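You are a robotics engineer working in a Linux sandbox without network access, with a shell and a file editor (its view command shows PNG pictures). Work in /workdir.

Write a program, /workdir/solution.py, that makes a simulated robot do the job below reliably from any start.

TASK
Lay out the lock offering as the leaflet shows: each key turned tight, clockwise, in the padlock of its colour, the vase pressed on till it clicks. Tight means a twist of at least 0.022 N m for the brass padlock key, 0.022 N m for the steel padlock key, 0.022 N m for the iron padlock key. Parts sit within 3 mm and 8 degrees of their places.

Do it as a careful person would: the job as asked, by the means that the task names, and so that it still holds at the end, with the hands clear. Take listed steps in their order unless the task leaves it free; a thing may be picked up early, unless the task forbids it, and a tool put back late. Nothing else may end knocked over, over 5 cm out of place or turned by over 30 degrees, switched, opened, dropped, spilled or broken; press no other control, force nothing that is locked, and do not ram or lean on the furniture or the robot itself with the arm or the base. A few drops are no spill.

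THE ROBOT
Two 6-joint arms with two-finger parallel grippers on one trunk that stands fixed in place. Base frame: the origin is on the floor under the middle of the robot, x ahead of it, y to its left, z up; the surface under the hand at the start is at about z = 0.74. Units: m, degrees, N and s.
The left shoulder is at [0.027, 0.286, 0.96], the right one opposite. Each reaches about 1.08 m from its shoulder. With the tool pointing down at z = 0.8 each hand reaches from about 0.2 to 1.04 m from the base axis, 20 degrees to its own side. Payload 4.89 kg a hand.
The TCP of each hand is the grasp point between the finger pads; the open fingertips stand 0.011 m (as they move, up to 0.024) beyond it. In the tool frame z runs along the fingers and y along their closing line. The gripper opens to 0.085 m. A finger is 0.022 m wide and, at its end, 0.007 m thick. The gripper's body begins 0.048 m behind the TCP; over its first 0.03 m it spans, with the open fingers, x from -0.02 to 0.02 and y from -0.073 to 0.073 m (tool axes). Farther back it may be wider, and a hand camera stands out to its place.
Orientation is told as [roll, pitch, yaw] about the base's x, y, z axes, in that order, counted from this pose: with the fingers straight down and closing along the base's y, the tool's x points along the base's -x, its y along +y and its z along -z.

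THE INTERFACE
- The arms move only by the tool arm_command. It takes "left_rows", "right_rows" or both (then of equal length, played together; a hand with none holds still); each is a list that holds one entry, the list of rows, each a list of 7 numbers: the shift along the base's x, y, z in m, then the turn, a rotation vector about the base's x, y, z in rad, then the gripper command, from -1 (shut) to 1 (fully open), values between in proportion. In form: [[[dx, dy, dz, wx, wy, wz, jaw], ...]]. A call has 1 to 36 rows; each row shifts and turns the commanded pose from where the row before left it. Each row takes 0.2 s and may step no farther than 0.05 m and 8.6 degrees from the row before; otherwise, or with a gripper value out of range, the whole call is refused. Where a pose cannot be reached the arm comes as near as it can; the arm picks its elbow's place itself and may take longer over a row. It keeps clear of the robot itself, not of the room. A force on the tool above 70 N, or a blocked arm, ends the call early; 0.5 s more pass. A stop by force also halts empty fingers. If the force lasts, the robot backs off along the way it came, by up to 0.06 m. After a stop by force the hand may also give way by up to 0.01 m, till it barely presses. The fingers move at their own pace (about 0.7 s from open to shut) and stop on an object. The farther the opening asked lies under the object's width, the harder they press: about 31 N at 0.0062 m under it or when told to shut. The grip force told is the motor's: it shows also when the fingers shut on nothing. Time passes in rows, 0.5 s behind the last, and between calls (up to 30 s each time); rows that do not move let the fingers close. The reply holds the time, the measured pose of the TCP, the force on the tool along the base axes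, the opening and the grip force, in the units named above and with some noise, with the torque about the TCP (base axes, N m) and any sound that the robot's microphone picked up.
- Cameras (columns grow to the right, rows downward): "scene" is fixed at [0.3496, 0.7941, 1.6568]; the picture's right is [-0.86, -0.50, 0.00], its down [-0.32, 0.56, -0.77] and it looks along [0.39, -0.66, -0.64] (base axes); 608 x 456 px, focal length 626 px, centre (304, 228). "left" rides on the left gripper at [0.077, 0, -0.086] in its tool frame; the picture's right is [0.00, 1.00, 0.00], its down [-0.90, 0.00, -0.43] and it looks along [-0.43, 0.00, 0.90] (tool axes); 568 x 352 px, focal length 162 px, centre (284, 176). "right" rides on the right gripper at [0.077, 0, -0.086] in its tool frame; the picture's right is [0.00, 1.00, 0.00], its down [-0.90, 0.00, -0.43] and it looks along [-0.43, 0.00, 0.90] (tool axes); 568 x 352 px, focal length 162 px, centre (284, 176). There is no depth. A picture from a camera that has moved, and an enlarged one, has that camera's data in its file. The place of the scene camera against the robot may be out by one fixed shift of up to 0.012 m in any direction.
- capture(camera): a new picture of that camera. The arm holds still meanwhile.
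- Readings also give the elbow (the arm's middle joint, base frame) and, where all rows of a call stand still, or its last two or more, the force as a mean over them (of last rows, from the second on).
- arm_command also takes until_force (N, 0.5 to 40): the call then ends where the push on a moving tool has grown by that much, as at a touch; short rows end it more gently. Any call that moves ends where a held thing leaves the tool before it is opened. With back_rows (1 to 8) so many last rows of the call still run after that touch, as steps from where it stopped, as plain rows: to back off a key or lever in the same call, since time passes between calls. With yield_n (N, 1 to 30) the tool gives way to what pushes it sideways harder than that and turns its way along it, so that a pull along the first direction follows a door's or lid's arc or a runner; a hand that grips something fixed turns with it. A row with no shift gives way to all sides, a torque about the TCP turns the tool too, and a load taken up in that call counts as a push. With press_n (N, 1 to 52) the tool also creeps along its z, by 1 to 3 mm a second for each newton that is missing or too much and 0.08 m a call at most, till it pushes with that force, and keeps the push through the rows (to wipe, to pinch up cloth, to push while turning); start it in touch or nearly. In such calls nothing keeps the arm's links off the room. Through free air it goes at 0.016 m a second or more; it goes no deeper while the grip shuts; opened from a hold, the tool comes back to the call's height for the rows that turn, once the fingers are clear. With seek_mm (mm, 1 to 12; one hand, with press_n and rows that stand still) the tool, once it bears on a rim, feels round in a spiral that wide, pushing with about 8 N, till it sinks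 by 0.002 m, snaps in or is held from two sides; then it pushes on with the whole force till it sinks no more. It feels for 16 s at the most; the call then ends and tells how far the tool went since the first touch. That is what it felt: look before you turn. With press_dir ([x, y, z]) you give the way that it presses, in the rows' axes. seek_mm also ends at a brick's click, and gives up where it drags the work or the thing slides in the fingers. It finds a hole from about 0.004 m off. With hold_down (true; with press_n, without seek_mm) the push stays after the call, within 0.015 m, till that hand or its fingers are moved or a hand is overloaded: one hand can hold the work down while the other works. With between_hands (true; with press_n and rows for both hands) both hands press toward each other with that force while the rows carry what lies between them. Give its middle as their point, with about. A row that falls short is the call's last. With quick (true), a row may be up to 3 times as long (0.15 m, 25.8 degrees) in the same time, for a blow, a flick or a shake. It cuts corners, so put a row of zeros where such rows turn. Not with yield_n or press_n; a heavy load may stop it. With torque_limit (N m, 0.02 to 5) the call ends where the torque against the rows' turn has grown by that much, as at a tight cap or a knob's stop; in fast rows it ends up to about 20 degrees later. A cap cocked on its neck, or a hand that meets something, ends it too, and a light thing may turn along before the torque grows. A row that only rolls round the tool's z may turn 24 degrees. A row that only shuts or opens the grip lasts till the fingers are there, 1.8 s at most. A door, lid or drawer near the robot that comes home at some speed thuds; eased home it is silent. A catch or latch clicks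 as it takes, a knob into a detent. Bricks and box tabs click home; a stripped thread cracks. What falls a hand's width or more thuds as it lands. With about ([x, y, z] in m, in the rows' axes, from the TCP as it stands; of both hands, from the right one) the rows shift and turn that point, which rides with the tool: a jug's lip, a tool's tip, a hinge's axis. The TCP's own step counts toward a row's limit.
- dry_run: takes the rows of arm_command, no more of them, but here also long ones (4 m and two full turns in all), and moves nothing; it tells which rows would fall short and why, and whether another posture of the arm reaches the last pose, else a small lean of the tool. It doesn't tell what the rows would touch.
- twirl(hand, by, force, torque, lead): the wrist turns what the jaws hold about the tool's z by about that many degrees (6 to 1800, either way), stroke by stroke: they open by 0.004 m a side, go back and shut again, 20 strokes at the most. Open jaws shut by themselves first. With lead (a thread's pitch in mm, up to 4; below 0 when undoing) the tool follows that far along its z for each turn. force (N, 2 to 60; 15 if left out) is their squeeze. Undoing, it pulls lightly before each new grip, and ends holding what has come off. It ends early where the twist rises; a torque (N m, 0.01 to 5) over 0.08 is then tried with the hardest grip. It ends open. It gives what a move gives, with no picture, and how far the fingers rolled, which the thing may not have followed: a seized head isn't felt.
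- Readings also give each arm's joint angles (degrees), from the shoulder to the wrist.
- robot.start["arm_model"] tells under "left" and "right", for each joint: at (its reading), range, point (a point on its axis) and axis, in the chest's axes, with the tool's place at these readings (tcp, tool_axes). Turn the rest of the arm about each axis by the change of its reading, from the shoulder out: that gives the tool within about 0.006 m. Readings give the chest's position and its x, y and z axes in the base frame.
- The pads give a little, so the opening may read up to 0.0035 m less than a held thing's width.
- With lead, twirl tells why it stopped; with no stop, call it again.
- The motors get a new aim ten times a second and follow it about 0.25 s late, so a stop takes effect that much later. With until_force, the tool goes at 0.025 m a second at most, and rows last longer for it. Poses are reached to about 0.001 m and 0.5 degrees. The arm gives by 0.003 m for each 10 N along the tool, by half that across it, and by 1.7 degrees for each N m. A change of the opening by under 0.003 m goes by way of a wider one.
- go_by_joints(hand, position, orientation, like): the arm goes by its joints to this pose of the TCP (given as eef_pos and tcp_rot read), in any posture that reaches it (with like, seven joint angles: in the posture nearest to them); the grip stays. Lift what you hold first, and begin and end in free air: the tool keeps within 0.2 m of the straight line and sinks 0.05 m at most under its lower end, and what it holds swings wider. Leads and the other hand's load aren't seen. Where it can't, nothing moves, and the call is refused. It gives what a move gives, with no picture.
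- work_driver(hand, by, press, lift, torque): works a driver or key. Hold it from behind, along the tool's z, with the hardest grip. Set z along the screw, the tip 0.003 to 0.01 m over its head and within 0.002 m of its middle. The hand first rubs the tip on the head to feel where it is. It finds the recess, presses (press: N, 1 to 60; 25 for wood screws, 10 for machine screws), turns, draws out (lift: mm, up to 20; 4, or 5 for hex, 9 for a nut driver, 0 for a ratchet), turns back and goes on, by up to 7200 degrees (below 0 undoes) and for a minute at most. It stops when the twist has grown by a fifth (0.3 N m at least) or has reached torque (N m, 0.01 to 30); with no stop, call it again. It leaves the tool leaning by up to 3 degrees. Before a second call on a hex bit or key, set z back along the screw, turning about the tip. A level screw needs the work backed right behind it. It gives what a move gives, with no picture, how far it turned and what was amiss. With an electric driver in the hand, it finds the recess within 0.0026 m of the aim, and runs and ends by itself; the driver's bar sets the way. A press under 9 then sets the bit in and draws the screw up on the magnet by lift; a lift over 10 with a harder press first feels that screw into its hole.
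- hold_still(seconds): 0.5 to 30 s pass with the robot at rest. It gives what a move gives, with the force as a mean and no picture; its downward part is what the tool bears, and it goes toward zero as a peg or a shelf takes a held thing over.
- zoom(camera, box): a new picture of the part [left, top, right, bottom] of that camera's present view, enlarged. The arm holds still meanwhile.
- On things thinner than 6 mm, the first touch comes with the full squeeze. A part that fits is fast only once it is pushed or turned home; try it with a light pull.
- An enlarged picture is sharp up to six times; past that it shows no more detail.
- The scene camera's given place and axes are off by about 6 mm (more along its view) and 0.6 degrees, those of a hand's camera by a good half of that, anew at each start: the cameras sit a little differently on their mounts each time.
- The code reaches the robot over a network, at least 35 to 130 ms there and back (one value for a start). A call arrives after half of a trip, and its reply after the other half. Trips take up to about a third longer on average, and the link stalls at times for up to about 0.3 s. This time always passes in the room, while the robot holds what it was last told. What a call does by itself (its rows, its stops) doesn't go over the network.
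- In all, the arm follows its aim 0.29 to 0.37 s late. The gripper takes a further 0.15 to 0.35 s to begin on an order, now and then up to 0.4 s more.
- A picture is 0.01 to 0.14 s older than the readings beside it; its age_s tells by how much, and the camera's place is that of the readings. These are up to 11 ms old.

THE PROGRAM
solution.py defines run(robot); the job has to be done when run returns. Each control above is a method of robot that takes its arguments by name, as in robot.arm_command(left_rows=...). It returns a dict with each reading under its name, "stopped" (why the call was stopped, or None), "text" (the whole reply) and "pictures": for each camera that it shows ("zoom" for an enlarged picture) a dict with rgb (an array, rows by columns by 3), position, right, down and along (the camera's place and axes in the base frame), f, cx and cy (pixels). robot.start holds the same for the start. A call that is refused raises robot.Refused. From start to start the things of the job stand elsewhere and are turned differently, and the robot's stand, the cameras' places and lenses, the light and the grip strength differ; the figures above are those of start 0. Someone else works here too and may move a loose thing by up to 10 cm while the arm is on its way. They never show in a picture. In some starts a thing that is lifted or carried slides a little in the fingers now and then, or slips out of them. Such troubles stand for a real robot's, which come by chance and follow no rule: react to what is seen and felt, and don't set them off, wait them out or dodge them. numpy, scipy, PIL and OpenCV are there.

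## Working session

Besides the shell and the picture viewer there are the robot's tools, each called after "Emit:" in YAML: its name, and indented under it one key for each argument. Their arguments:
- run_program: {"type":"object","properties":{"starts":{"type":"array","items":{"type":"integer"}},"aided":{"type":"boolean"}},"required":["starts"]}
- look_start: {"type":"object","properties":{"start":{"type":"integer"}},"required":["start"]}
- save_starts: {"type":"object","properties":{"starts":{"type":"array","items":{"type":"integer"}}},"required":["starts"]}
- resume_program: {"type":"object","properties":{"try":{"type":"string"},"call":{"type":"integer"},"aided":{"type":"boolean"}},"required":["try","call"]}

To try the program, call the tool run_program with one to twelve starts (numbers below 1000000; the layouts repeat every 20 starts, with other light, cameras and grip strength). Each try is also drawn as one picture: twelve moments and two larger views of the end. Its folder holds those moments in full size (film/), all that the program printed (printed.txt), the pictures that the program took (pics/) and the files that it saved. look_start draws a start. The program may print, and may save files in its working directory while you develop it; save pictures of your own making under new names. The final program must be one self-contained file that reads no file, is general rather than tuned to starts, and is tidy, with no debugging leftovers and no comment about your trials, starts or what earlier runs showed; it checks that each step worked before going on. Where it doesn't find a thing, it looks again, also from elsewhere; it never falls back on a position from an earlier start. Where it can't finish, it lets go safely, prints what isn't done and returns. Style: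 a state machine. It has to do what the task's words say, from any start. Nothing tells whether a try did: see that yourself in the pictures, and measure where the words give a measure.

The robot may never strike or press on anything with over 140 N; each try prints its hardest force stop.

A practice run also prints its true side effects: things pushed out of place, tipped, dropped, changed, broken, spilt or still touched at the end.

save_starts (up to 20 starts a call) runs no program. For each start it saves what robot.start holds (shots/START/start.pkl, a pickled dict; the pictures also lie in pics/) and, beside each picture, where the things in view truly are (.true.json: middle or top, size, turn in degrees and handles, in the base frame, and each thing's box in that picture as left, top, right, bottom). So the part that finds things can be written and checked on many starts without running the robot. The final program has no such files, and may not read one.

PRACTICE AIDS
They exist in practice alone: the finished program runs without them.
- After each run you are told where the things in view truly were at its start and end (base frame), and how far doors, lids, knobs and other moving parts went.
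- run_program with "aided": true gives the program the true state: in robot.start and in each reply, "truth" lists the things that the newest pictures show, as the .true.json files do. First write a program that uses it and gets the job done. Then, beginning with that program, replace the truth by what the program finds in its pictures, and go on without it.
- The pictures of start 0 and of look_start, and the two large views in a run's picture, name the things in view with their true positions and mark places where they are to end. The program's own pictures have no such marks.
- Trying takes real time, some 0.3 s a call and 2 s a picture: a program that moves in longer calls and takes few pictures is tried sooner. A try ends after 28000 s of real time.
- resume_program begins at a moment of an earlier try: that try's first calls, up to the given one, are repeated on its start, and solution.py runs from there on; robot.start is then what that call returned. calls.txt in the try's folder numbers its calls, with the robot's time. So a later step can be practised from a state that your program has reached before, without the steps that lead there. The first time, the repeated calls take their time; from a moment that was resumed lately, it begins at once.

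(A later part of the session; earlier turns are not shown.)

Emit:
run_program:
  starts: [262,263,264,265,266,267,268,269,270,271,281,298]

```text
start 262: the program ran to its end; ended at 1097 s after 607 calls; force stops 0; side effects: none; picture: runs/037_start262/film.png
truly, at the start (base frame, m): copper lock dish middle [0.64, 0.026, 0.769], turned -91.0 degrees; brass padlock middle [0.58, 0.201, 0.758], turned -6.0 degrees; steel padlock middle [0.724, 0.293, 0.759], turned -139.0 degrees; iron padlock middle [0.441, 0.136, 0.749], turned -56.0 degrees; kumkum cup middle [0.606, -0.146, 0.763], turned -18.0 degrees; turmeric cup middle [0.376, -0.16, 0.754], turned -155.0 degrees; rice cup middle [0.524, -0.316, 0.754], turned -95.0 degrees; pink rose middle [0.458, 0.061, 0.766], turned 17.0 degrees; brass padlock key middle [0.728, -0.171, 0.775], turned -91.0 degrees; steel padlock key middle [0.727, -0.216, 0.775], turned -91.0 degrees; iron padlock key middle [0.729, -0.126, 0.775], turned -91.0 degrees; brass bud vase middle [0.406, -0.003, 0.761], turned -90.0 degrees; blue felt board middle [0.64, 0.026, 0.754], turned -91.0 degrees; lock offering leaflet middle [0.903, -0.027, 0.873], turned -92.0 degrees
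truly, at the end (base frame, m): copper lock dish middle [0.64, 0.026, 0.769], turned -92.0 degrees; brass padlock middle [0.697, 0.024, 0.776], turned 0.0 degrees; steel padlock middle [0.614, 0.076, 0.776], turned 119.0 degrees; iron padlock middle [0.61, -0.023, 0.776], turned -122.0 degrees; kumkum cup middle [0.673, 0.08, 0.781], turned -5.0 degrees; turmeric cup middle [0.67, -0.029, 0.781], turned -158.0 degrees; rice cup middle [0.577, 0.028, 0.781], turned -96.0 degrees; pink rose middle [0.641, 0.026, 0.817], turned 15.0 degrees; brass padlock key middle [0.687, 0.024, 0.795], turned -179.0 degrees; steel padlock key middle [0.618, 0.067, 0.795], turned 119.0 degrees; iron padlock key middle [0.615, -0.014, 0.795], turned 58.0 degrees; brass bud vase middle [0.64, 0.026, 0.792], turned -102.0 degrees
brass padlock: 0.2 mm off, -0.5 mm up, tilted 1.8, turned 0.4
iron padlock: 0.3 mm off, -0.5 mm up, tilted 0.2, turned 0.5
steel padlock: 0.3 mm off, -0.4 mm up, tilted 0.1, turned -0.1
steel key: 0.2 mm off, 0.3 mm up, tilted 2.2, turned -0.2
steel key: turned by 187 degrees, to a twist of 0.082 N m
steel key: 0.1 mm off, 0.1 mm up, tilted 2.0, turned 0.4
steel padlock: 0.6 mm off, -0.6 mm up, tilted 0.1, turned -7.0
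steel padlock: 0.3 mm off, -0.4 mm up, tilted 0.6, turned 0.5
brass key: 0.7 mm off, 0.6 mm up, tilted 1.3, turned 0.5
brass key: turned by 186 degrees, to a twist of 0.098 N m
brass key: 0.3 mm off, 0.2 mm up, tilted 3.0, turned 0.5
brass padlock: 0.7 mm off, -0.8 mm up, tilted 1.4, turned -5.4
brass padlock: 0.6 mm off, -0.8 mm up, tilted 2.2, turned 2.2
iron key: 0.2 mm off, 0.5 mm up, tilted 2.8, turned -1.1
iron key: turned by 187 degrees, to a twist of 0.122 N m
iron key: 0.2 mm off, -0.3 mm up, tilted 2.5, turned -0.2
iron padlock: 0.4 mm off, -0.5 mm up, tilted 0.1, turned -6.2
iron padlock: 0.5 mm off, -0.7 mm up, tilted 0.2, turned -0.4
kumkum cup: 0.2 mm off, -0.2 mm up, tilted 1.2, turned 0.0
turmeric cup: 0.8 mm off, -0.5 mm up, tilted 1.9, turned 0.0
rice cup: 0.6 mm off, -0.3 mm up, tilted 0.7, turned 0.0
vase, pick: it slipped out of the fingers
vase: 0.1 mm off, -0.3 mm up, tilted 0.9, turned 0.0
rose: 0.3 mm off, 0.1 mm up, tilted 5.7, turned 0.0
The lock offering is laid out.

start 263: the program ran to its end; ended at 1207 s after 665 calls; force stops 0; side effects: none; picture: runs/037_start263/film.png
truly, at the start (base frame, m): copper lock dish middle [0.685, 0.115, 0.769], turned -90.0 degrees; brass padlock middle [0.8, 0.286, 0.758], turned 110.0 degrees; steel padlock middle [0.531, 0.342, 0.751], turned 179.0 degrees; iron padlock middle [0.709, 0.407, 0.749], turned -8.0 degrees; kumkum cup middle [0.456, 0.069, 0.754], turned -177.0 degrees; turmeric cup middle [0.703, -0.257, 0.754], turned 93.0 degrees; rice cup middle [0.423, -0.038, 0.754], turned 147.0 degrees; pink rose middle [0.626, -0.185, 0.766], turned -60.0 degrees; brass padlock key middle [0.777, -0.08, 0.775], turned -90.0 degrees; steel padlock key middle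 [0.777, -0.125, 0.775], turned -90.0 degrees; iron padlock key middle [0.777, -0.035, 0.775], turned -90.0 degrees; brass bud vase middle [0.76, -0.212, 0.761], turned 65.0 degrees; blue felt board middle [0.685, 0.115, 0.754], turned -90.0 degrees
truly, at the end (base frame, m): copper lock dish middle [0.68, 0.113, 0.769], turned -91.0 degrees; brass padlock middle [0.738, 0.113, 0.776], turned -1.0 degrees; steel padlock middle [0.652, 0.163, 0.776], turned 119.0 degrees; iron padlock middle [0.651, 0.064, 0.776], turned -121.0 degrees; kumkum cup middle [0.712, 0.167, 0.781], turned -179.0 degrees; turmeric cup middle [0.711, 0.058, 0.781], turned 92.0 degrees; rice cup middle [0.618, 0.114, 0.781], turned 146.0 degrees; pink rose middle [0.68, 0.114, 0.817], turned -61.0 degrees; brass padlock key middle [0.728, 0.113, 0.795], turned 179.0 degrees; steel padlock key middle [0.657, 0.154, 0.795], turned 120.0 degrees; iron padlock key middle [0.656, 0.073, 0.795], turned 59.0 degrees; brass bud vase middle [0.68, 0.113, 0.792], turned 64.0 degrees
steel padlock: 0.3 mm off, -0.5 mm up, tilted 0.1, turned -0.3
iron padlock, pick: the fingers closed to 0.0 mm
iron padlock: 0.3 mm off, -0.8 mm up, tilted 0.8, turned -0.4
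brass padlock: 0.5 mm off, -1.3 mm up, tilted 0.6, turned 0.5
steel key: 0.6 mm off, 0.9 mm up, tilted 0.6, turned 1.2
steel key: turned by 188 degrees, to a twist of 0.122 N m
steel key: 0.4 mm off, 0.5 mm up, tilted 0.8, turned 1.1
steel padlock: 0.6 mm off, -0.5 mm up, tilted 0.2, turned -6.4
steel padlock: 0.5 mm off, -0.7 mm up, tilted 0.1, turned -0.1
brass key: 0.5 mm off, -0.4 mm up, tilted 0.7, turned -0.3
brass key: turned by 185 degrees, to a twist of 0.064 N m
brass key: 0.2 mm off, 0.3 mm up, tilted 2.5, turned 0.1
brass padlock: 0.2 mm off, -0.6 mm up, tilted 0.6, turned -4.7
brass padlock: 1.2 mm off, -1.2 mm up, tilted 0.6, turned 0.0
iron key: 0.1 mm off, 0.2 mm up, tilted 2.2, turned 0.5
iron key: turned by 188 degrees, to a twist of 0.078 N m
iron key: 0.8 mm off, -0.9 mm up, tilted 3.8, turned 1.3
iron padlock: 0.2 mm off, -0.6 mm up, tilted 0.5, turned -6.1
iron padlock: 0.4 mm off, -0.7 mm up, tilted 0.6, turned -0.0
turmeric cup: 0.7 mm off, -0.5 mm up, tilted 1.8, turned 0.0
rice cup: 0.9 mm off, -0.7 mm up, tilted 0.8, turned 0.0
kumkum cup: 0.1 mm off, -1.0 mm up, tilted 0.3, turned 0.0
vase: 0.2 mm off, -0.3 mm up, tilted 0.4, turned 0.0
rose: 3.5 mm off, -0.6 mm up, tilted 3.5, turned 0.0
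The lock offering is laid out.

start 264: the program ran to its end; ended at 1382 s after 756 calls; force stops 0; side effects: none; picture: runs/037_start264/film.png
truly, at the start (base frame, m): copper lock dish middle [0.8, 0.069, 0.769], turned -90.0 degrees; brass padlock middle [0.861, 0.35, 0.755], turned -48.0 degrees; steel padlock middle [0.702, 0.297, 0.758], turned -50.0 degrees; iron padlock middle [0.586, 0.062, 0.749], turned 176.0 degrees; kumkum cup middle [0.955, -0.194, 0.754], turned 112.0 degrees; turmeric cup middle [0.734, -0.234, 0.754], turned -6.0 degrees; rice cup middle [0.563, -0.234, 0.754], turned 150.0 degrees; pink rose middle [0.672, -0.117, 0.775], turned 88.0 degrees; brass padlock key middle [0.891, -0.126, 0.775], turned -90.0 degrees; steel padlock key middle [0.891, -0.171, 0.775], turned -90.0 degrees; iron padlock key middle [0.891, -0.081, 0.775], turned -90.0 degrees; brass bud vase middle [0.787, -0.256, 0.761], turned 131.0 degrees; blue felt board middle [0.8, 0.069, 0.754], turned -90.0 degrees
truly, at the end (base frame, m): copper lock dish middle [0.799, 0.069, 0.769], turned -90.0 degrees; brass padlock middle [0.856, 0.069, 0.776], turned -1.0 degrees; steel padlock middle [0.771, 0.118, 0.776], turned 120.0 degrees; iron padlock middle [0.771, 0.019, 0.776], turned -118.0 degrees; kumkum cup middle [0.831, 0.123, 0.781], turned 78.0 degrees; turmeric cup middle [0.829, 0.014, 0.781], turned -46.0 degrees; rice cup middle [0.735, 0.07, 0.781], turned 149.0 degrees; pink rose middle [0.799, 0.069, 0.817], turned 72.0 degrees; brass padlock key middle [0.846, 0.069, 0.795], turned -180.0 degrees; steel padlock key middle [0.776, 0.109, 0.795], turned 121.0 degrees; iron padlock key middle [0.776, 0.028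, 0.795], turned 62.0 degrees; brass bud vase middle [0.799, 0.069, 0.792], turned 130.0 degrees
steel padlock: 0.1 mm off, -0.5 mm up, tilted 0.4, turned -0.6
brass padlock: 0.3 mm off, -0.8 mm up, tilted 1.6, turned -1.5
iron padlock: 0.4 mm off, -0.6 mm up, tilted 0.2, turned -0.4
steel key: 0.2 mm off, 0.7 mm up, tilted 1.2, turned 1.8
steel key: turned by 188 degrees, to a twist of 0.115 N m
steel key: 0.0 mm off, 0.3 mm up, tilted 1.3, turned 0.9
steel padlock: 0.7 mm off, -0.5 mm up, tilted 0.2, turned -6.6
steel padlock: 0.7 mm off, -0.7 mm up, tilted 0.6, turned -0.4
brass key: 0.6 mm off, 0.4 mm up, tilted 0.9, turned 0.2
brass key: turned by 147 degrees, to a twist of -0.002 N m
brass key: 0.4 mm off, 0.6 mm up, tilted 0.6, turned 34.2
brass key: turned by 37 degrees, to a twist of 0.084 N m
brass key: 0.5 mm off, 0.1 mm up, tilted 0.7, turned 0.5
brass padlock: 0.9 mm off, -0.9 mm up, tilted 1.1, turned -5.9
brass padlock: 0.3 mm off, -0.8 mm up, tilted 2.3, turned 0.4
iron key: 0.3 mm off, 0.2 mm up, tilted 2.2, turned -0.8
iron key: turned by 188 degrees, to a twist of 0.085 N m
iron key: 0.2 mm off, -0.1 mm up, tilted 1.6, turned 0.9
iron padlock: 0.5 mm off, -0.4 mm up, tilted 0.1, turned -6.6
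iron padlock: 0.9 mm off, -0.5 mm up, tilted 0.5, turned 2.3
turmeric cup: 0.8 mm off, -0.6 mm up, tilted 1.0, turned 0.0
rice cup: 1.0 mm off, -0.6 mm up, tilted 0.9, turned 0.0
kumkum cup: 0.8 mm off, -0.4 mm up, tilted 0.6, turned 0.0
vase: 0.0 mm off, -0.4 mm up, tilted 0.6, turned 0.0
rose: 1.3 mm off, 0.4 mm up, tilted 5.4, turned 0.0
The lock offering is laid out.

start 265: the program ran to its end; ended at 1012 s after 579 calls; force stops 0; side effects: none; picture: runs/037_start265/film.png
truly, at the start (base frame, m): copper lock dish middle [0.74, -0.078, 0.769], turned -90.0 degrees; brass padlock middle [0.531, 0.05, 0.749], turned 115.0 degrees; steel padlock middle [0.743, 0.15, 0.758], turned -131.0 degrees; iron padlock middle [0.663, 0.156, 0.758], turned -121.0 degrees; kumkum cup middle [0.668, -0.28, 0.763], turned -175.0 degrees; turmeric cup middle [0.56, -0.239, 0.754], turned -164.0 degrees; rice cup middle [0.658, -0.379, 0.754], turned -152.0 degrees; pink rose middle [0.54, -0.101, 0.766], turned 153.0 degrees; brass padlock key middle [0.833, -0.273, 0.775], turned -90.0 degrees; steel padlock key middle [0.833, -0.318, 0.775], turned -90.0 degrees; iron padlock key middle [0.833, -0.228, 0.775], turned -90.0 degrees; brass bud vase middle [0.809, -0.397, 0.761], turned -8.0 degrees; blue felt board middle [0.74, -0.078, 0.754], turned -90.0 degrees
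truly, at the end (base frame, m): copper lock dish middle [0.74, -0.078, 0.769], turned -90.0 degrees; brass padlock middle [0.797, -0.078, 0.776], turned 1.0 degrees; steel padlock middle [0.711, -0.029, 0.776], turned 120.0 degrees; iron padlock middle [0.712, -0.127, 0.776], turned -119.0 degrees; kumkum cup middle [0.771, -0.024, 0.781], turned -174.0 degrees; turmeric cup middle [0.772, -0.133, 0.781], turned -164.0 degrees; rice cup middle [0.677, -0.078, 0.781], turned -151.0 degrees; pink rose middle [0.741, -0.079, 0.817], turned 153.0 degrees; brass padlock key middle [0.787, -0.078, 0.795], turned 1.0 degrees; steel padlock key middle [0.716, -0.037, 0.795], turned 120.0 degrees; iron padlock key middle [0.717, -0.118, 0.795], turned 61.0 degrees; brass bud vase middle [0.74, -0.078, 0.792], turned -8.0 degrees
iron padlock: 0.3 mm off, -0.5 mm up, tilted 0.5, turned -1.0
steel padlock: 0.7 mm off, -0.2 mm up, tilted 0.4, turned -0.2
brass padlock: 0.6 mm off, -0.6 mm up, tilted 0.5, turned -0.0
steel key: 0.2 mm off, 0.8 mm up, tilted 1.9, turned 0.4
steel key: turned by 187 degrees, to a twist of 0.108 N m
steel key: 0.3 mm off, 0.3 mm up, tilted 2.3, turned 0.5
steel padlock: 0.5 mm off, -0.6 mm up, tilted 0.2, turned -6.6
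steel padlock: 0.7 mm off, -0.4 mm up, tilted 0.4, turned -0.5
brass key: 0.3 mm off, 0.5 mm up, tilted 1.9, turned -0.3
brass key: turned by 186 degrees, to a twist of 0.080 N m
brass key: 0.2 mm off, -0.0 mm up, tilted 1.3, turned -0.1
brass padlock: 0.3 mm off, -0.6 mm up, tilted 0.4, turned -6.0
brass padlock: 0.1 mm off, -0.6 mm up, tilted 1.2, turned 0.9
iron key: 0.2 mm off, 0.5 mm up, tilted 2.1, turned 0.5
iron key: turned by 187 degrees, to a twist of 0.092 N m
iron key: 0.7 mm off, 0.2 mm up, tilted 2.0, turned 0.3
iron padlock: 0.7 mm off, -0.4 mm up, tilted 0.4, turned -6.3
iron padlock: 0.7 mm off, -0.7 mm up, tilted 0.4, turned 0.4
rice cup: 0.7 mm off, -0.3 mm up, tilted 0.9, turned 0.0
kumkum cup: 0.8 mm off, -0.5 mm up, tilted 1.2, turned 0.0
turmeric cup: 0.3 mm off, -0.2 mm up, tilted 2.4, turned 0.0
vase: 0.2 mm off, -0.3 mm up, tilted 0.6, turned 0.0
rose: 2.4 mm off, 0.1 mm up, tilted 5.5, turned 0.0
The lock offering is laid out.

start 266: the program ran to its end; ended at 1052 s after 564 calls; force stops 0; side effects: none; picture: runs/037_start266/film.png
truly, at the start (base frame, m): copper lock dish middle [0.835, -0.035, 0.769], turned -90.0 degrees; brass padlock middle [0.733, 0.172, 0.758], turned 99.0 degrees; steel padlock middle [0.813, 0.146, 0.758], turned 110.0 degrees; iron padlock middle [0.788, 0.247, 0.754], turned 7.0 degrees; kumkum cup middle [0.762, -0.295, 0.763], turned -157.0 degrees; turmeric cup middle [0.656, -0.23, 0.754], turned -153.0 degrees; rice cup middle [0.744, -0.357, 0.754], turned -141.0 degrees; pink rose middle [1.011, -0.307, 0.766], turned -23.0 degrees; brass padlock key middle [0.927, -0.23, 0.775], turned -90.0 degrees; steel padlock key middle [0.927, -0.275, 0.775], turned -90.0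 degrees; iron padlock key middle [0.927, -0.185, 0.775], turned -90.0 degrees; brass bud vase middle [0.891, -0.256, 0.769], turned 101.0 degrees; blue felt board middle [0.835, -0.035, 0.754], turned -90.0 degrees
truly, at the end (base frame, m): copper lock dish middle [0.835, -0.035, 0.769], turned -90.0 degrees; brass padlock middle [0.892, -0.035, 0.776], turned -1.0 degrees; steel padlock middle [0.806, 0.015, 0.776], turned 120.0 degrees; iron padlock middle [0.806, -0.084, 0.776], turned -119.0 degrees; kumkum cup middle [0.867, 0.021, 0.781], turned 128.0 degrees; turmeric cup middle [0.867, -0.089, 0.781], turned -138.0 degrees; rice cup middle [0.772, -0.034, 0.781], turned -141.0 degrees; pink rose middle [0.834, -0.035, 0.817], turned -23.0 degrees; brass padlock key middle [0.883, -0.035, 0.795], turned -180.0 degrees; steel padlock key middle [0.811, 0.006, 0.795], turned 120.0 degrees; iron padlock key middle [0.811, -0.075, 0.795], turned 61.0 degrees; brass bud vase middle [0.835, -0.035, 0.792], turned 100.0 degrees
brass padlock: 0.6 mm off, -0.6 mm up, tilted 0.6, turned 0.5
steel padlock: 0.7 mm off, -0.5 mm up, tilted 0.4, turned -0.2
iron padlock: 0.6 mm off, -0.4 mm up, tilted 0.2, turned -0.1
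steel key: 0.3 mm off, 0.5 mm up, tilted 1.0, turned -0.5
steel key: turned by 188 degrees, to a twist of 0.110 N m
steel key: 0.2 mm off, -0.1 mm up, tilted 2.0, turned 1.0
steel padlock: 0.7 mm off, -0.6 mm up, tilted 0.2, turned -6.9
steel padlock: 0.9 mm off, -0.3 mm up, tilted 0.5, turned 0.6
brass key: 0.5 mm off, 0.3 mm up, tilted 1.9, turned 0.3
brass key: turned by 78 degrees, to a twist of 0.003 N m
brass key: 0.2 mm off, 0.9 mm up, tilted 2.7, turned -72.2
brass key: turned by 109 degrees, to a twist of 0.064 N m
brass key: 0.1 mm off, 0.2 mm up, tilted 2.9, turned 0.1
brass padlock: 0.7 mm off, -0.7 mm up, tilted 0.6, turned -5.8
brass padlock: 0.6 mm off, -0.5 mm up, tilted 0.8, turned 0.4
iron key: 0.3 mm off, 0.0 mm up, tilted 1.3, turned 2.1
iron key: turned by 189 degrees, to a twist of 0.082 N m
iron key: 0.5 mm off, 0.1 mm up, tilted 3.1, turned 1.7
iron padlock: 0.6 mm off, -0.3 mm up, tilted 0.1, turned -6.6
iron padlock: 0.3 mm off, -0.4 mm up, tilted 0.7, turned 1.2
rice cup: 0.7 mm off, -0.2 mm up, tilted 0.6, turned 0.0
turmeric cup: 0.3 mm off, -0.4 mm up, tilted 2.6, turned 0.0
kumkum cup: 0.8 mm off, -0.5 mm up, tilted 1.1, turned 0.0
vase: 0.1 mm off, -0.2 mm up, tilted 0.2, turned 0.0
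rose: 2.6 mm off, 1.5 mm up, tilted 3.2, turned 0.0
The lock offering is laid out.

start 267: the program ran to its end; ended at 1176 s after 625 calls; force stops 0; side effects: none; picture: runs/037_start267/film.png
truly, at the start (base frame, m): copper lock dish middle [0.78, 0.126, 0.769], turned -92.0 degrees; brass padlock middle [0.878, 0.313, 0.758], turned -7.0 degrees; steel padlock middle [0.778, 0.309, 0.758], turned 116.0 degrees; iron padlock middle [0.648, 0.319, 0.756], turned -30.0 degrees; kumkum cup middle [0.744, -0.247, 0.754], turned -75.0 degrees; turmeric cup middle [0.81, -0.06, 0.763], turned 15.0 degrees; rice cup middle [0.597, 0.141, 0.754], turned -45.0 degrees; pink rose middle [0.699, -0.136, 0.775], turned 164.0 degrees; brass padlock key middle [0.866, -0.072, 0.775], turned -92.0 degrees; steel padlock key middle [0.865, -0.117, 0.775], turned -92.0 degrees; iron padlock key middle [0.867, -0.027, 0.775], turned -92.0 degrees; brass bud vase middle [0.817, -0.212, 0.761], turned 47.0 degrees; blue felt board middle [0.78, 0.126, 0.754], turned -92.0 degrees
truly, at the end (base frame, m): copper lock dish middle [0.779, 0.126, 0.769], turned -92.0 degrees; brass padlock middle [0.837, 0.124, 0.776], turned -1.0 degrees; steel padlock middle [0.752, 0.176, 0.776], turned 118.0 degrees; iron padlock middle [0.75, 0.078, 0.776], turned -122.0 degrees; kumkum cup middle [0.813, 0.179, 0.781], turned -62.0 degrees; turmeric cup middle [0.809, 0.07, 0.781], turned 16.0 degrees; rice cup middle [0.717, 0.128, 0.781], turned -47.0 degrees; pink rose middle [0.78, 0.125, 0.817], turned 161.0 degrees; brass padlock key middle [0.827, 0.124, 0.795], turned 180.0 degrees; steel padlock key middle [0.757, 0.168, 0.795], turned 118.0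 degrees; iron padlock key middle [0.755, 0.086, 0.795], turned 58.0 degrees; brass bud vase middle [0.779, 0.126, 0.792], turned -60.0 degrees
steel padlock: 0.4 mm off, -0.5 mm up, tilted 0.4, turned 1.4
brass padlock: 0.5 mm off, -0.9 mm up, tilted 0.1, turned -0.2
iron padlock: 0.4 mm off, -0.4 mm up, tilted 0.5, turned -0.3
steel key: 0.1 mm off, 0.5 mm up, tilted 2.6, turned 0.7
steel key: turned by 189 degrees, to a twist of 0.070 N m
steel key: 0.3 mm off, -0.2 mm up, tilted 2.8, turned 1.7
steel padlock: 0.6 mm off, -0.6 mm up, tilted 0.2, turned -6.8
steel padlock: 0.7 mm off, -0.6 mm up, tilted 0.3, turned -0.2
brass key: 0.0 mm off, 0.7 mm up, tilted 0.7, turned 0.5
brass key: turned by 147 degrees, to a twist of 0.014 N m
brass key: 0.1 mm off, 0.3 mm up, tilted 0.8, turned 35.9
brass key: turned by 40 degrees, to a twist of 0.112 N m
brass key: 0.1 mm off, 0.2 mm up, tilted 1.0, turned -0.1
brass padlock: 0.8 mm off, -0.8 mm up, tilted 0.4, turned -6.2
brass padlock: 0.5 mm off, -0.4 mm up, tilted 2.6, turned 2.0
iron key: 0.1 mm off, 0.7 mm up, tilted 1.5, turned 0.3
iron key: turned by 188 degrees, to a twist of 0.095 N m
iron key: 0.3 mm off, -0.1 mm up, tilted 1.6, turned 0.6
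iron padlock: 0.5 mm off, -0.5 mm up, tilted 0.2, turned -6.5
iron padlock: 0.6 mm off, -0.4 mm up, tilted 0.7, turned -0.2
turmeric cup, pick: it is not where it was
turmeric cup: not where it was
kumkum cup: 0.3 mm off, -0.5 mm up, tilted 1.8, turned 0.0
rice cup: 0.1 mm off, -0.3 mm up, tilted 2.0, turned 0.0
turmeric cup: 0.6 mm off, 0.1 mm up, tilted 3.6, turned 0.0
vase: 0.1 mm off, -0.2 mm up, tilted 0.5, turned 0.0
rose: 0.6 mm off, -0.2 mm up, tilted 4.8, turned 0.0
The lock offering is laid out.

start 268: the program ran to its end; ended at 1173 s after 630 calls; force stops 0; side effects: none; picture: runs/037_start268/film.png
truly, at the start (base frame, m): copper lock dish middle [0.785, 0.015, 0.769], turned -90.0 degrees; brass padlock middle [0.783, 0.246, 0.758], turned 107.0 degrees; steel padlock middle [0.61, 0.095, 0.749], turned 56.0 degrees; iron padlock middle [0.554, -0.004, 0.749], turned -176.0 degrees; kumkum cup middle [0.779, -0.197, 0.763], turned 19.0 degrees; turmeric cup middle [0.661, -0.303, 0.754], turned 59.0 degrees; rice cup middle [0.621, -0.137, 0.754], turned -90.0 degrees; pink rose middle [0.628, 0.01, 0.766], turned 119.0 degrees; brass padlock key middle [0.877, -0.18, 0.775], turned -90.0 degrees; steel padlock key middle [0.877, -0.225, 0.775], turned -90.0 degrees; iron padlock key middle [0.877, -0.135, 0.775], turned -90.0 degrees; brass bud vase middle [0.557, -0.251, 0.761], turned 85.0 degrees; blue felt board middle [0.785, 0.015, 0.754], turned -90.0 degrees
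truly, at the end (base frame, m): copper lock dish middle [0.785, 0.015, 0.769], turned -90.0 degrees; brass padlock middle [0.842, 0.015, 0.776], turned -1.0 degrees; steel padlock middle [0.757, 0.064, 0.776], turned 121.0 degrees; iron padlock middle [0.757, -0.033, 0.776], turned -121.0 degrees; kumkum cup middle [0.817, 0.07, 0.781], turned 18.0 degrees; turmeric cup middle [0.817, -0.04, 0.781], turned 59.0 degrees; rice cup middle [0.722, 0.016, 0.781], turned -86.0 degrees; pink rose middle [0.785, 0.015, 0.817], turned 119.0 degrees; brass padlock key middle [0.832, 0.015, 0.795], turned 178.0 degrees; steel padlock key middle [0.762, 0.056, 0.795], turned 122.0 degrees; iron padlock key middle [0.762, -0.025, 0.795], turned 59.0 degrees; brass bud vase middle [0.785, 0.015, 0.792], turned 84.0 degrees
steel padlock: 0.7 mm off, -0.6 mm up, tilted 0.1, turned -0.6
brass padlock: 0.7 mm off, -0.6 mm up, tilted 1.8, turned 0.9
iron padlock: 0.7 mm off, -0.4 mm up, tilted 0.4, turned 0.4
steel key: 0.1 mm off, 1.3 mm up, tilted 2.1, turned 1.8
steel key: turned by 186 degrees, to a twist of 0.113 N m
steel key: 0.1 mm off, 0.8 mm up, tilted 2.2, turned 1.7
steel padlock: 0.7 mm off, -0.7 mm up, tilted 0.3, turned -6.7
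steel padlock: 0.5 mm off, -0.7 mm up, tilted 0.6, turned 0.6
brass key: 0.6 mm off, 0.3 mm up, tilted 1.4, turned -2.0
brass key: turned by 187 degrees, to a twist of 0.082 N m
brass key: 0.6 mm off, 0.0 mm up, tilted 1.5, turned -1.8
brass padlock: 0.9 mm off, -0.8 mm up, tilted 1.5, turned -5.3
brass padlock: 0.2 mm off, -1.0 mm up, tilted 2.4, turned 0.0
iron key: 0.3 mm off, 0.8 mm up, tilted 2.0, turned 0.7
iron key: turned by 188 degrees, to a twist of 0.083 N m
iron key: 0.1 mm off, -0.2 mm up, tilted 3.2, turned -0.0
iron padlock: 0.5 mm off, -0.5 mm up, tilted 0.4, turned -6.4
iron padlock: 0.7 mm off, -0.5 mm up, tilted 0.2, turned -1.0
kumkum cup: 0.9 mm off, -0.4 mm up, tilted 1.0, turned 0.0
rice cup: 0.8 mm off, -0.4 mm up, tilted 1.2, turned 0.0
turmeric cup: 0.6 mm off, -0.2 mm up, tilted 2.1, turned 0.0
vase: 0.0 mm off, -0.3 mm up, tilted 0.3, turned 0.0
rose: 0.7 mm off, -0.9 mm up, tilted 4.1, turned 0.0
The lock offering is laid out.

start 269: the program ran to its end; ended at 1019 s after 564 calls; force stops 0; side effects: none; picture: runs/037_start269/film.png
truly, at the start (base frame, m): copper lock dish middle [0.635, 0.015, 0.769], turned -90.0 degrees; brass padlock middle [0.753, 0.241, 0.758], turned 105.0 degrees; steel padlock middle [0.662, 0.264, 0.758], turned 166.0 degrees; iron padlock middle [0.56, 0.215, 0.758], turned 116.0 degrees; kumkum cup middle [0.528, -0.273, 0.754], turned 3.0 degrees; turmeric cup middle [0.668, -0.16, 0.763], turned -14.0 degrees; rice cup middle [0.491, 0.095, 0.754], turned 179.0 degrees; pink rose middle [0.453, -0.191, 0.766], turned 13.0 degrees; brass padlock key middle [0.727, -0.18, 0.775], turned -90.0 degrees; steel padlock key middle [0.727, -0.225, 0.775], turned -90.0 degrees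; iron padlock key middle [0.727, -0.135, 0.775], turned -90.0 degrees; brass bud vase middle [0.465, -0.085, 0.761], turned -108.0 degrees; lock offering leaflet middle [0.902, 0.103, 0.873], turned -87.0 degrees; blue felt board middle [0.635, 0.015, 0.754], turned -90.0 degrees
truly, at the end (base frame, m): copper lock dish middle [0.635, 0.015, 0.769], turned -90.0 degrees; brass padlock middle [0.691, 0.015, 0.776], turned 0.0 degrees; steel padlock middle [0.607, 0.064, 0.776], turned 121.0 degrees; iron padlock middle [0.606, -0.034, 0.776], turned -119.0 degrees; kumkum cup middle [0.667, 0.07, 0.781], turned 3.0 degrees; turmeric cup middle [0.666, -0.04, 0.781], turned -15.0 degrees; rice cup middle [0.572, 0.016, 0.781], turned 178.0 degrees; pink rose middle [0.634, 0.015, 0.817], turned 13.0 degrees; brass padlock key middle [0.682, 0.016, 0.795], turned -179.0 degrees; steel padlock key middle [0.612, 0.056, 0.795], turned 121.0 degrees; iron padlock key middle [0.611, -0.026, 0.795], turned 61.0 degrees; brass bud vase middle [0.635, 0.015, 0.792], turned -108.0 degrees
iron padlock: 0.5 mm off, -0.5 mm up, tilted 0.3, turned 0.6
steel padlock: 0.3 mm off, -0.1 mm up, tilted 0.4, turned -0.1
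brass padlock: 0.5 mm off, -0.5 mm up, tilted 1.7, turned 0.3
steel key: 0.1 mm off, 0.7 mm up, tilted 1.5, turned 0.4
steel key: turned by 188 degrees, to a twist of 0.085 N m
steel key: 0.2 mm off, 0.1 mm up, tilted 1.9, turned 1.0
steel padlock: 0.5 mm off, -0.5 mm up, tilted 0.2, turned -6.4
steel padlock: 0.4 mm off, -0.5 mm up, tilted 1.2, turned 1.1
brass key: 0.7 mm off, 0.3 mm up, tilted 1.6, turned -0.1
brass key: turned by 181 degrees, to a twist of 0.069 N m
brass key: 0.2 mm off, 0.3 mm up, tilted 3.5, turned 0.2
brass padlock: 0.6 mm off, -0.6 mm up, tilted 1.3, turned -5.2
brass padlock: 0.7 mm off, -0.2 mm up, tilted 1.5, turned -1.1
iron key: 0.6 mm off, 1.4 mm up, tilted 2.7, turned -0.9
iron key: turned by 187 degrees, to a twist of 0.070 N m
iron key: 0.1 mm off, -0.2 mm up, tilted 3.4, turned -0.2
iron padlock: 0.5 mm off, -0.5 mm up, tilted 0.4, turned -5.8
iron padlock: 0.6 mm off, -0.6 mm up, tilted 1.0, turned 1.5
turmeric cup: 0.2 mm off, -0.5 mm up, tilted 2.3, turned 0.0
rice cup: 0.6 mm off, -0.2 mm up, tilted 1.8, turned 0.0
kumkum cup: 0.0 mm off, -0.3 mm up, tilted 2.6, turned 0.0
vase: 0.1 mm off, -0.3 mm up, tilted 0.5, turned 0.0
rose: 2.5 mm off, 0.5 mm up, tilted 3.1, turned 0.0
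The lock offering is laid out.

start 270: the program ran to its end; ended at 1240 s after 606 calls; force stops 0; side effects: none; picture: runs/037_start270/film.png
truly, at the start (base frame, m): copper lock dish middle [0.685, 0.065, 0.769], turned -90.0 degrees; brass padlock middle [0.533, 0.314, 0.751], turned -178.0 degrees; steel padlock middle [0.671, 0.319, 0.758], turned 81.0 degrees; iron padlock middle [0.487, 0.108, 0.749], turned -139.0 degrees; kumkum cup middle [0.717, -0.28, 0.754], turned -108.0 degrees; turmeric cup middle [0.617, -0.234, 0.754], turned -1.0 degrees; rice cup middle [0.929, -0.232, 0.754], turned -72.0 degrees; pink rose middle [0.828, -0.196, 0.766], turned -159.0 degrees; brass padlock key middle [0.777, -0.13, 0.775], turned -90.0 degrees; steel padlock key middle [0.777, -0.175, 0.775], turned -90.0 degrees; iron padlock key middle [0.777, -0.085, 0.775], turned -90.0 degrees; brass bud vase middle [0.543, -0.139, 0.761], turned 0.0 degrees; blue felt board middle [0.685, 0.065, 0.754], turned -90.0 degrees
truly, at the end (base frame, m): copper lock dish middle [0.685, 0.065, 0.769], turned -90.0 degrees; brass padlock middle [0.742, 0.065, 0.776], turned -1.0 degrees; steel padlock middle [0.657, 0.115, 0.776], turned 121.0 degrees; iron padlock middle [0.657, 0.016, 0.776], turned -119.0 degrees; kumkum cup middle [0.718, 0.12, 0.781], turned -78.0 degrees; turmeric cup middle [0.716, 0.01, 0.781], turned 35.0 degrees; rice cup middle [0.622, 0.066, 0.781], turned -72.0 degrees; pink rose middle [0.685, 0.064, 0.817], turned -145.0 degrees; brass padlock key middle [0.733, 0.065, 0.795], turned -179.0 degrees; steel padlock key middle [0.662, 0.106, 0.795], turned 119.0 degrees; iron padlock key middle [0.662,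 0.025, 0.795], turned 61.0 degrees; brass bud vase middle [0.685, 0.065, 0.792], turned 15.0 degrees
iron padlock: 0.0 mm off, -0.3 mm up, tilted 0.5, turned 0.1
brass padlock: 0.5 mm off, -0.4 mm up, tilted 1.6, turned 1.0
steel padlock, pick: the fingers closed to 0.0 mm
steel padlock: not where it was
steel padlock: 0.7 mm off, -0.2 mm up, tilted 0.8, turned -0.3
steel key: 0.3 mm off, 0.5 mm up, tilted 2.9, turned -1.1
steel key: turned by 188 degrees, to a twist of 0.064 N m
steel key: 0.5 mm off, 0.9 mm up, tilted 2.6, turned -0.5
steel padlock: 0.6 mm off, -0.5 mm up, tilted 0.8, turned -6.5
steel padlock: 0.6 mm off, -0.2 mm up, tilted 0.8, turned 1.0
brass key: 0.7 mm off, 0.8 mm up, tilted 1.0, turned 0.2
brass key: turned by 186 degrees, to a twist of 0.103 N m
brass key: 0.2 mm off, 0.2 mm up, tilted 3.4, turned 1.0
brass padlock: 0.8 mm off, -0.6 mm up, tilted 1.3, turned -5.6
brass padlock: 0.5 mm off, -0.1 mm up, tilted 2.2, turned -1.3
iron key: 0.2 mm off, 0.8 mm up, tilted 2.0, turned -1.2
iron key: turned by 187 degrees, to a twist of 0.069 N m
iron key: 0.2 mm off, 0.1 mm up, tilted 2.1, turned -0.5
iron padlock: 0.6 mm off, -0.4 mm up, tilted 0.5, turned -6.2
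iron padlock: 0.3 mm off, -0.3 mm up, tilted 0.6, turned 1.1
rice cup: 0.8 mm off, -0.3 mm up, tilted 0.6, turned 0.0
kumkum cup: 0.3 mm off, -0.4 mm up, tilted 1.9, turned 0.0
turmeric cup: 1.0 mm off, -0.0 mm up, tilted 2.1, turned 0.0
vase: 0.1 mm off, 0.1 mm up, tilted 0.5, turned 0.0
rose: 1.4 mm off, 0.8 mm up, tilted 2.9, turned 0.0
The lock offering is laid out.

start 271: the program ran to its end; ended at 1081 s after 601 calls; force stops 0; side effects: none; picture: runs/037_start271/film.png
truly, at the start (base frame, m): copper lock dish middle [0.691, 0.118, 0.769], turned -90.0 degrees; brass padlock middle [0.775, 0.36, 0.758], turned -66.0 degrees; steel padlock middle [0.616, 0.388, 0.759], turned -59.0 degrees; iron padlock middle [0.455, 0.07, 0.749], turned 118.0 degrees; kumkum cup middle [0.675, -0.258, 0.754], turned -175.0 degrees; turmeric cup middle [0.614, -0.084, 0.763], turned 22.0 degrees; rice cup middle [0.756, -0.213, 0.754], turned -120.0 degrees; pink rose middle [0.716, -0.057, 0.775], turned 100.0 degrees; brass padlock key middle [0.784, -0.077, 0.775], turned -90.0 degrees; steel padlock key middle [0.784, -0.122, 0.775], turned -90.0 degrees; iron padlock key middle [0.783, -0.032, 0.775], turned -90.0 degrees; brass bud vase middle [0.545, -0.096, 0.761], turned -167.0 degrees; blue felt board middle [0.691, 0.118, 0.754], turned -90.0 degrees
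truly, at the end (base frame, m): copper lock dish middle [0.691, 0.118, 0.769], turned -90.0 degrees; brass padlock middle [0.748, 0.119, 0.776], turned 0.0 degrees; steel padlock middle [0.661, 0.167, 0.776], turned 121.0 degrees; iron padlock middle [0.662, 0.069, 0.776], turned -120.0 degrees; kumkum cup middle [0.721, 0.173, 0.781], turned -175.0 degrees; turmeric cup middle [0.722, 0.064, 0.781], turned 23.0 degrees; rice cup middle [0.628, 0.119, 0.781], turned -119.0 degrees; pink rose middle [0.691, 0.118, 0.817], turned 101.0 degrees; brass padlock key middle [0.738, 0.119, 0.795], turned 0.0 degrees; steel padlock key middle [0.666, 0.159, 0.795], turned 119.0 degrees; iron padlock key middle [0.667, 0.077, 0.795], turned 61.0 degrees; brass bud vase middle [0.691, 0.118, 0.792], turned -167.0 degrees
iron padlock: 0.8 mm off, -0.3 mm up, tilted 1.1, turned 0.2
brass padlock: 0.5 mm off, -0.5 mm up, tilted 1.7, turned 0.6
steel padlock: 0.2 mm off, -0.6 mm up, tilted 0.2, turned -1.7
steel key: 0.4 mm off, 0.1 mm up, tilted 2.0, turned 0.2
steel key: turned by 187 degrees, to a twist of 0.072 N m
steel key: 0.2 mm off, -0.2 mm up, tilted 2.8, turned 0.2
steel padlock: 0.6 mm off, -0.5 mm up, tilted 0.5, turned -6.7
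steel padlock: 0.6 mm off, -0.4 mm up, tilted 0.3, turned 0.2
brass key: 0.5 mm off, 0.7 mm up, tilted 1.2, turned -1.1
brass key: turned by 186 degrees, to a twist of 0.086 N m
brass key: 0.6 mm off, 0.1 mm up, tilted 1.4, turned -1.1
brass padlock: 0.8 mm off, -0.6 mm up, tilted 1.6, turned -4.9
brass padlock: 0.3 mm off, -0.8 mm up, tilted 1.8, turned 0.2
iron key: 0.3 mm off, 0.3 mm up, tilted 2.1, turned 0.3
iron key: turned by 187 degrees, to a twist of 0.100 N m
iron key: 0.3 mm off, 0.2 mm up, tilted 2.1, turned -0.4
iron padlock: 0.4 mm off, -0.5 mm up, tilted 0.6, turned -6.0
iron padlock: 0.5 mm off, -0.4 mm up, tilted 0.4, turned 0.4
turmeric cup: 0.4 mm off, -0.4 mm up, tilted 2.3, turned 0.0
rice cup: 0.9 mm off, -0.1 mm up, tilted 1.0, turned 0.0
kumkum cup: 0.6 mm off, -0.2 mm up, tilted 1.3, turned 0.0
vase: 0.1 mm off, -0.0 mm up, tilted 0.3, turned 0.0
rose: 0.7 mm off, -0.3 mm up, tilted 0.6, turned 0.0
The lock offering is laid out.

start 281: the program ran to its end; ended at 1120 s after 584 calls; force stops 0; side effects: none; picture: runs/037_start281/film.png
truly, at the start (base frame, m): copper lock dish middle [0.711, -0.014, 0.769], turned 90.0 degrees; brass padlock middle [0.787, 0.206, 0.758], turned -129.0 degrees; steel padlock middle [0.668, 0.22, 0.758], turned 67.0 degrees; iron padlock middle [0.481, 0.026, 0.749], turned -148.0 degrees; kumkum cup middle [0.652, -0.222, 0.763], turned -99.0 degrees; turmeric cup middle [0.477, -0.039, 0.754], turned 177.0 degrees; rice cup middle [0.952, -0.27, 0.754], turned 141.0 degrees; pink rose middle [0.637, -0.335, 0.766], turned -168.0 degrees; brass padlock key middle [0.777, -0.23, 0.775], turned -90.0 degrees; steel padlock key middle [0.777, -0.275, 0.775], turned -90.0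 degrees; iron padlock key middle [0.777, -0.185, 0.775], turned -90.0 degrees; brass bud vase middle [0.568, 0.12, 0.769], turned 80.0 degrees; blue felt board middle [0.685, -0.035, 0.754], turned -90.0 degrees; lock offering leaflet middle [0.944, 0.025, 0.873], turned -89.0 degrees
truly, at the end (base frame, m): copper lock dish middle [0.711, -0.014, 0.769], turned 90.0 degrees; brass padlock middle [0.655, -0.014, 0.776], turned 180.0 degrees; steel padlock middle [0.739, -0.063, 0.776], turned -59.0 degrees; iron padlock middle [0.739, 0.036, 0.776], turned 61.0 degrees; kumkum cup middle [0.68, -0.069, 0.781], turned -99.0 degrees; turmeric cup middle [0.68, 0.04, 0.781], turned 177.0 degrees; rice cup middle [0.774, -0.015, 0.781], turned 126.0 degrees; pink rose middle [0.711, -0.014, 0.817], turned -117.0 degrees; brass padlock key middle [0.664, -0.014, 0.795], turned 180.0 degrees; steel padlock key middle [0.734, -0.055, 0.795], turned 120.0 degrees; iron padlock key middle [0.735, 0.027, 0.795], turned 62.0 degrees; brass bud vase middle [0.711, -0.014, 0.792], turned 80.0 degrees
brass padlock: 0.5 mm off, -0.2 mm up, tilted 0.6, turned 1.5
steel padlock: 0.6 mm off, -0.7 mm up, tilted 0.4, turned -0.4
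iron padlock: 0.6 mm off, -0.5 mm up, tilted 0.3, turned -0.2
steel key: 0.1 mm off, 0.7 mm up, tilted 1.8, turned -1.0
steel key: turned by 187 degrees, to a twist of 0.068 N m
steel key: 0.1 mm off, 0.6 mm up, tilted 1.9, turned -1.2
steel padlock: 0.6 mm off, -0.6 mm up, tilted 0.1, turned -6.3
steel padlock: 0.6 mm off, -0.5 mm up, tilted 0.9, turned 1.2
brass key: 0.1 mm off, 0.6 mm up, tilted 2.5, turned -4.1
brass key: turned by 188 degrees, to a twist of 0.063 N m
brass key: 0.2 mm off, 0.1 mm up, tilted 2.5, turned -4.7
brass padlock: 0.5 mm off, -0.7 mm up, tilted 0.9, turned -1.5
iron key: 0.5 mm off, 0.6 mm up, tilted 3.3, turned 2.0
iron key: turned by 188 degrees, to a twist of 0.085 N m
iron key: 0.1 mm off, 0.1 mm up, tilted 1.4, turned 0.3
iron padlock: 0.7 mm off, -0.7 mm up, tilted 0.4, turned -6.2
iron padlock: 0.7 mm off, -0.5 mm up, tilted 0.3, turned 1.0
kumkum cup: 0.4 mm off, -0.5 mm up, tilted 2.2, turned 0.0
turmeric cup: 0.4 mm off, -0.5 mm up, tilted 2.0, turned 0.0
rice cup: 0.8 mm off, -0.5 mm up, tilted 0.9, turned 0.0
vase: 0.2 mm off, -0.3 mm up, tilted 0.5, turned 0.0
rose: 0.9 mm off, 0.4 mm up, tilted 3.2, turned 0.0
brass padlock: 0.6 mm off, -0.3 mm up, tilted 1.4, turned -6.3
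brass padlock: 0.2 mm off, -0.5 mm up, tilted 1.7, turned -1.6
brass padlock: 0.2 mm off, -0.5 mm up, tilted 1.2, turned -1.3
The lock offering is laid out.

start 298: the program ran to its end; ended at 1883 s after 777 calls; force stops 0; side effects: none; picture: runs/037_start298/film.png
truly, at the start (base frame, m): copper lock dish middle [0.685, 0.065, 0.769], turned -90.0 degrees; brass padlock middle [0.589, 0.348, 0.752], turned 57.0 degrees; steel padlock middle [0.486, 0.173, 0.749], turned 122.0 degrees; iron padlock middle [0.576, 0.215, 0.758], turned -11.0 degrees; kumkum cup middle [0.496, 0.104, 0.754], turned -3.0 degrees; turmeric cup middle [0.418, 0.053, 0.754], turned -144.0 degrees; rice cup middle [0.685, -0.103, 0.763], turned 178.0 degrees; pink rose middle [0.641, -0.241, 0.766], turned -4.0 degrees; brass padlock key middle [0.777, -0.13, 0.775], turned -90.0 degrees; steel padlock key middle [0.777, -0.175, 0.775], turned -90.0 degrees; iron padlock key middle [0.777, -0.085, 0.775], turned -90.0 degrees; brass bud vase middle [0.858, -0.145, 0.751], turned 76.0 degrees; blue felt board middle [0.685, 0.065, 0.754], turned -90.0 degrees; lock offering leaflet middle [0.939, 0.081, 0.873], turned -87.0 degrees
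truly, at the end (base frame, m): copper lock dish middle [0.686, 0.065, 0.769], turned -90.0 degrees; brass padlock middle [0.743, 0.065, 0.776], turned -1.0 degrees; steel padlock middle [0.658, 0.114, 0.776], turned 120.0 degrees; iron padlock middle [0.657, 0.016, 0.776], turned -120.0 degrees; kumkum cup middle [0.717, 0.12, 0.781], turned -3.0 degrees; turmeric cup middle [0.717, 0.011, 0.781], turned -145.0 degrees; rice cup middle [0.622, 0.066, 0.781], turned 178.0 degrees; pink rose middle [0.641, -0.241, 0.766], turned -4.0 degrees; brass padlock key middle [0.733, 0.065, 0.795], turned -178.0 degrees; steel padlock key middle [0.663, 0.106, 0.795], turned 121.0 degrees; iron padlock key middle [0.662, 0.025, 0.795], turned 61.0 degrees; brass bud vase middle [0.648, -0.035, 0.759], turned -97.0 degrees
se, prepare: no grasp on it is clear
turmeric cup: 0.3 mm off, -0.4 mm up, tilted 1.8, turned 0.0
steel padlock: 0.5 mm off, -0.4 mm up, tilted 0.5, turned 0.4
brass padlock: 0.5 mm off, -0.9 mm up, tilted 2.3, turned 0.2
iron padlock: 0.4 mm off, -0.7 mm up, tilted 0.6, turned 0.7
rice cup: 0.7 mm off, -0.0 mm up, tilted 1.0, turned 0.0
vase, prepare: no grasp on it is clear
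vase, prepare: no grasp on it is clear
vase, prepare: no grasp on it is clear
turmeric cup: 0.2 mm off, -0.4 mm up, tilted 2.1, turned 0.0
steel padlock: 0.5 mm off, -0.4 mm up, tilted 0.4, turned 0.5
brass padlock: 0.4 mm off, -0.8 mm up, tilted 2.6, turned 0.2
iron padlock: 0.3 mm off, -0.5 mm up, tilted 0.4, turned 0.7
rice cup: 0.4 mm off, -0.3 mm up, tilted 0.5, turned 0.0
vase, prepare: no grasp on it is clear
vase, prepare: no grasp on it is clear
vase, prepare: no grasp on it is clear
turmeric cup: 0.2 mm off, -0.3 mm up, tilted 2.2, turned 0.0
steel padlock: 0.5 mm off, -0.3 mm up, tilted 0.3, turned 0.6
brass padlock: 0.6 mm off, -0.7 mm up, tilted 3.0, turned 0.5
iron padlock: 0.3 mm off, -0.8 mm up, tilted 0.3, turned 1.0
rice cup: 0.7 mm off, -0.2 mm up, tilted 0.8, turned 0.0
vase, prepare: no grasp on it is clear
vase, prepare: no grasp on it is clear
vase, prepare: no grasp on it is clear
turmeric cup: 0.2 mm off, -0.5 mm up, tilted 2.2, turned 0.0
steel padlock: 0.5 mm off, -0.5 mm up, tilted 0.6, turned 0.3
brass padlock: 0.5 mm off, -1.0 mm up, tilted 2.3, turned 0.2
iron padlock: 0.3 mm off, -0.4 mm up, tilted 0.4, turned 0.9
rice cup: 0.4 mm off, -0.4 mm up, tilted 0.3, turned 0.0
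vase, prepare: no grasp on it is clear
vase, prepare: no grasp on it is clear
vase, prepare: no grasp on it is clear
turmeric cup: 0.2 mm off, -0.2 mm up, tilted 2.1, turned 0.0
steel padlock: 0.5 mm off, -0.3 mm up, tilted 0.2, turned 0.6
brass padlock: 0.6 mm off, -1.1 mm up, tilted 2.2, turned 0.2
iron padlock: 0.2 mm off, -0.4 mm up, tilted 0.6, turned 1.1
rice cup: 0.5 mm off, -0.5 mm up, tilted 0.3, turned 0.0
vase, prepare: no grasp on it is clear
vase, prepare: no grasp on it is clear
vase, prepare: no grasp on it is clear
turmeric cup: 0.4 mm off, -0.3 mm up, tilted 1.7, turned 0.0
steel padlock: 0.6 mm off, -0.4 mm up, tilted 0.4, turned 0.7
brass padlock: 0.5 mm off, -0.6 mm up, tilted 2.8, turned 0.4
iron padlock: 0.3 mm off, -0.6 mm up, tilted 0.5, turned 0.8
rice cup: 0.4 mm off, -0.3 mm up, tilted 0.9, turned 0.0
vase, prepare: no grasp on it is clear
Not done: vase, rose
```

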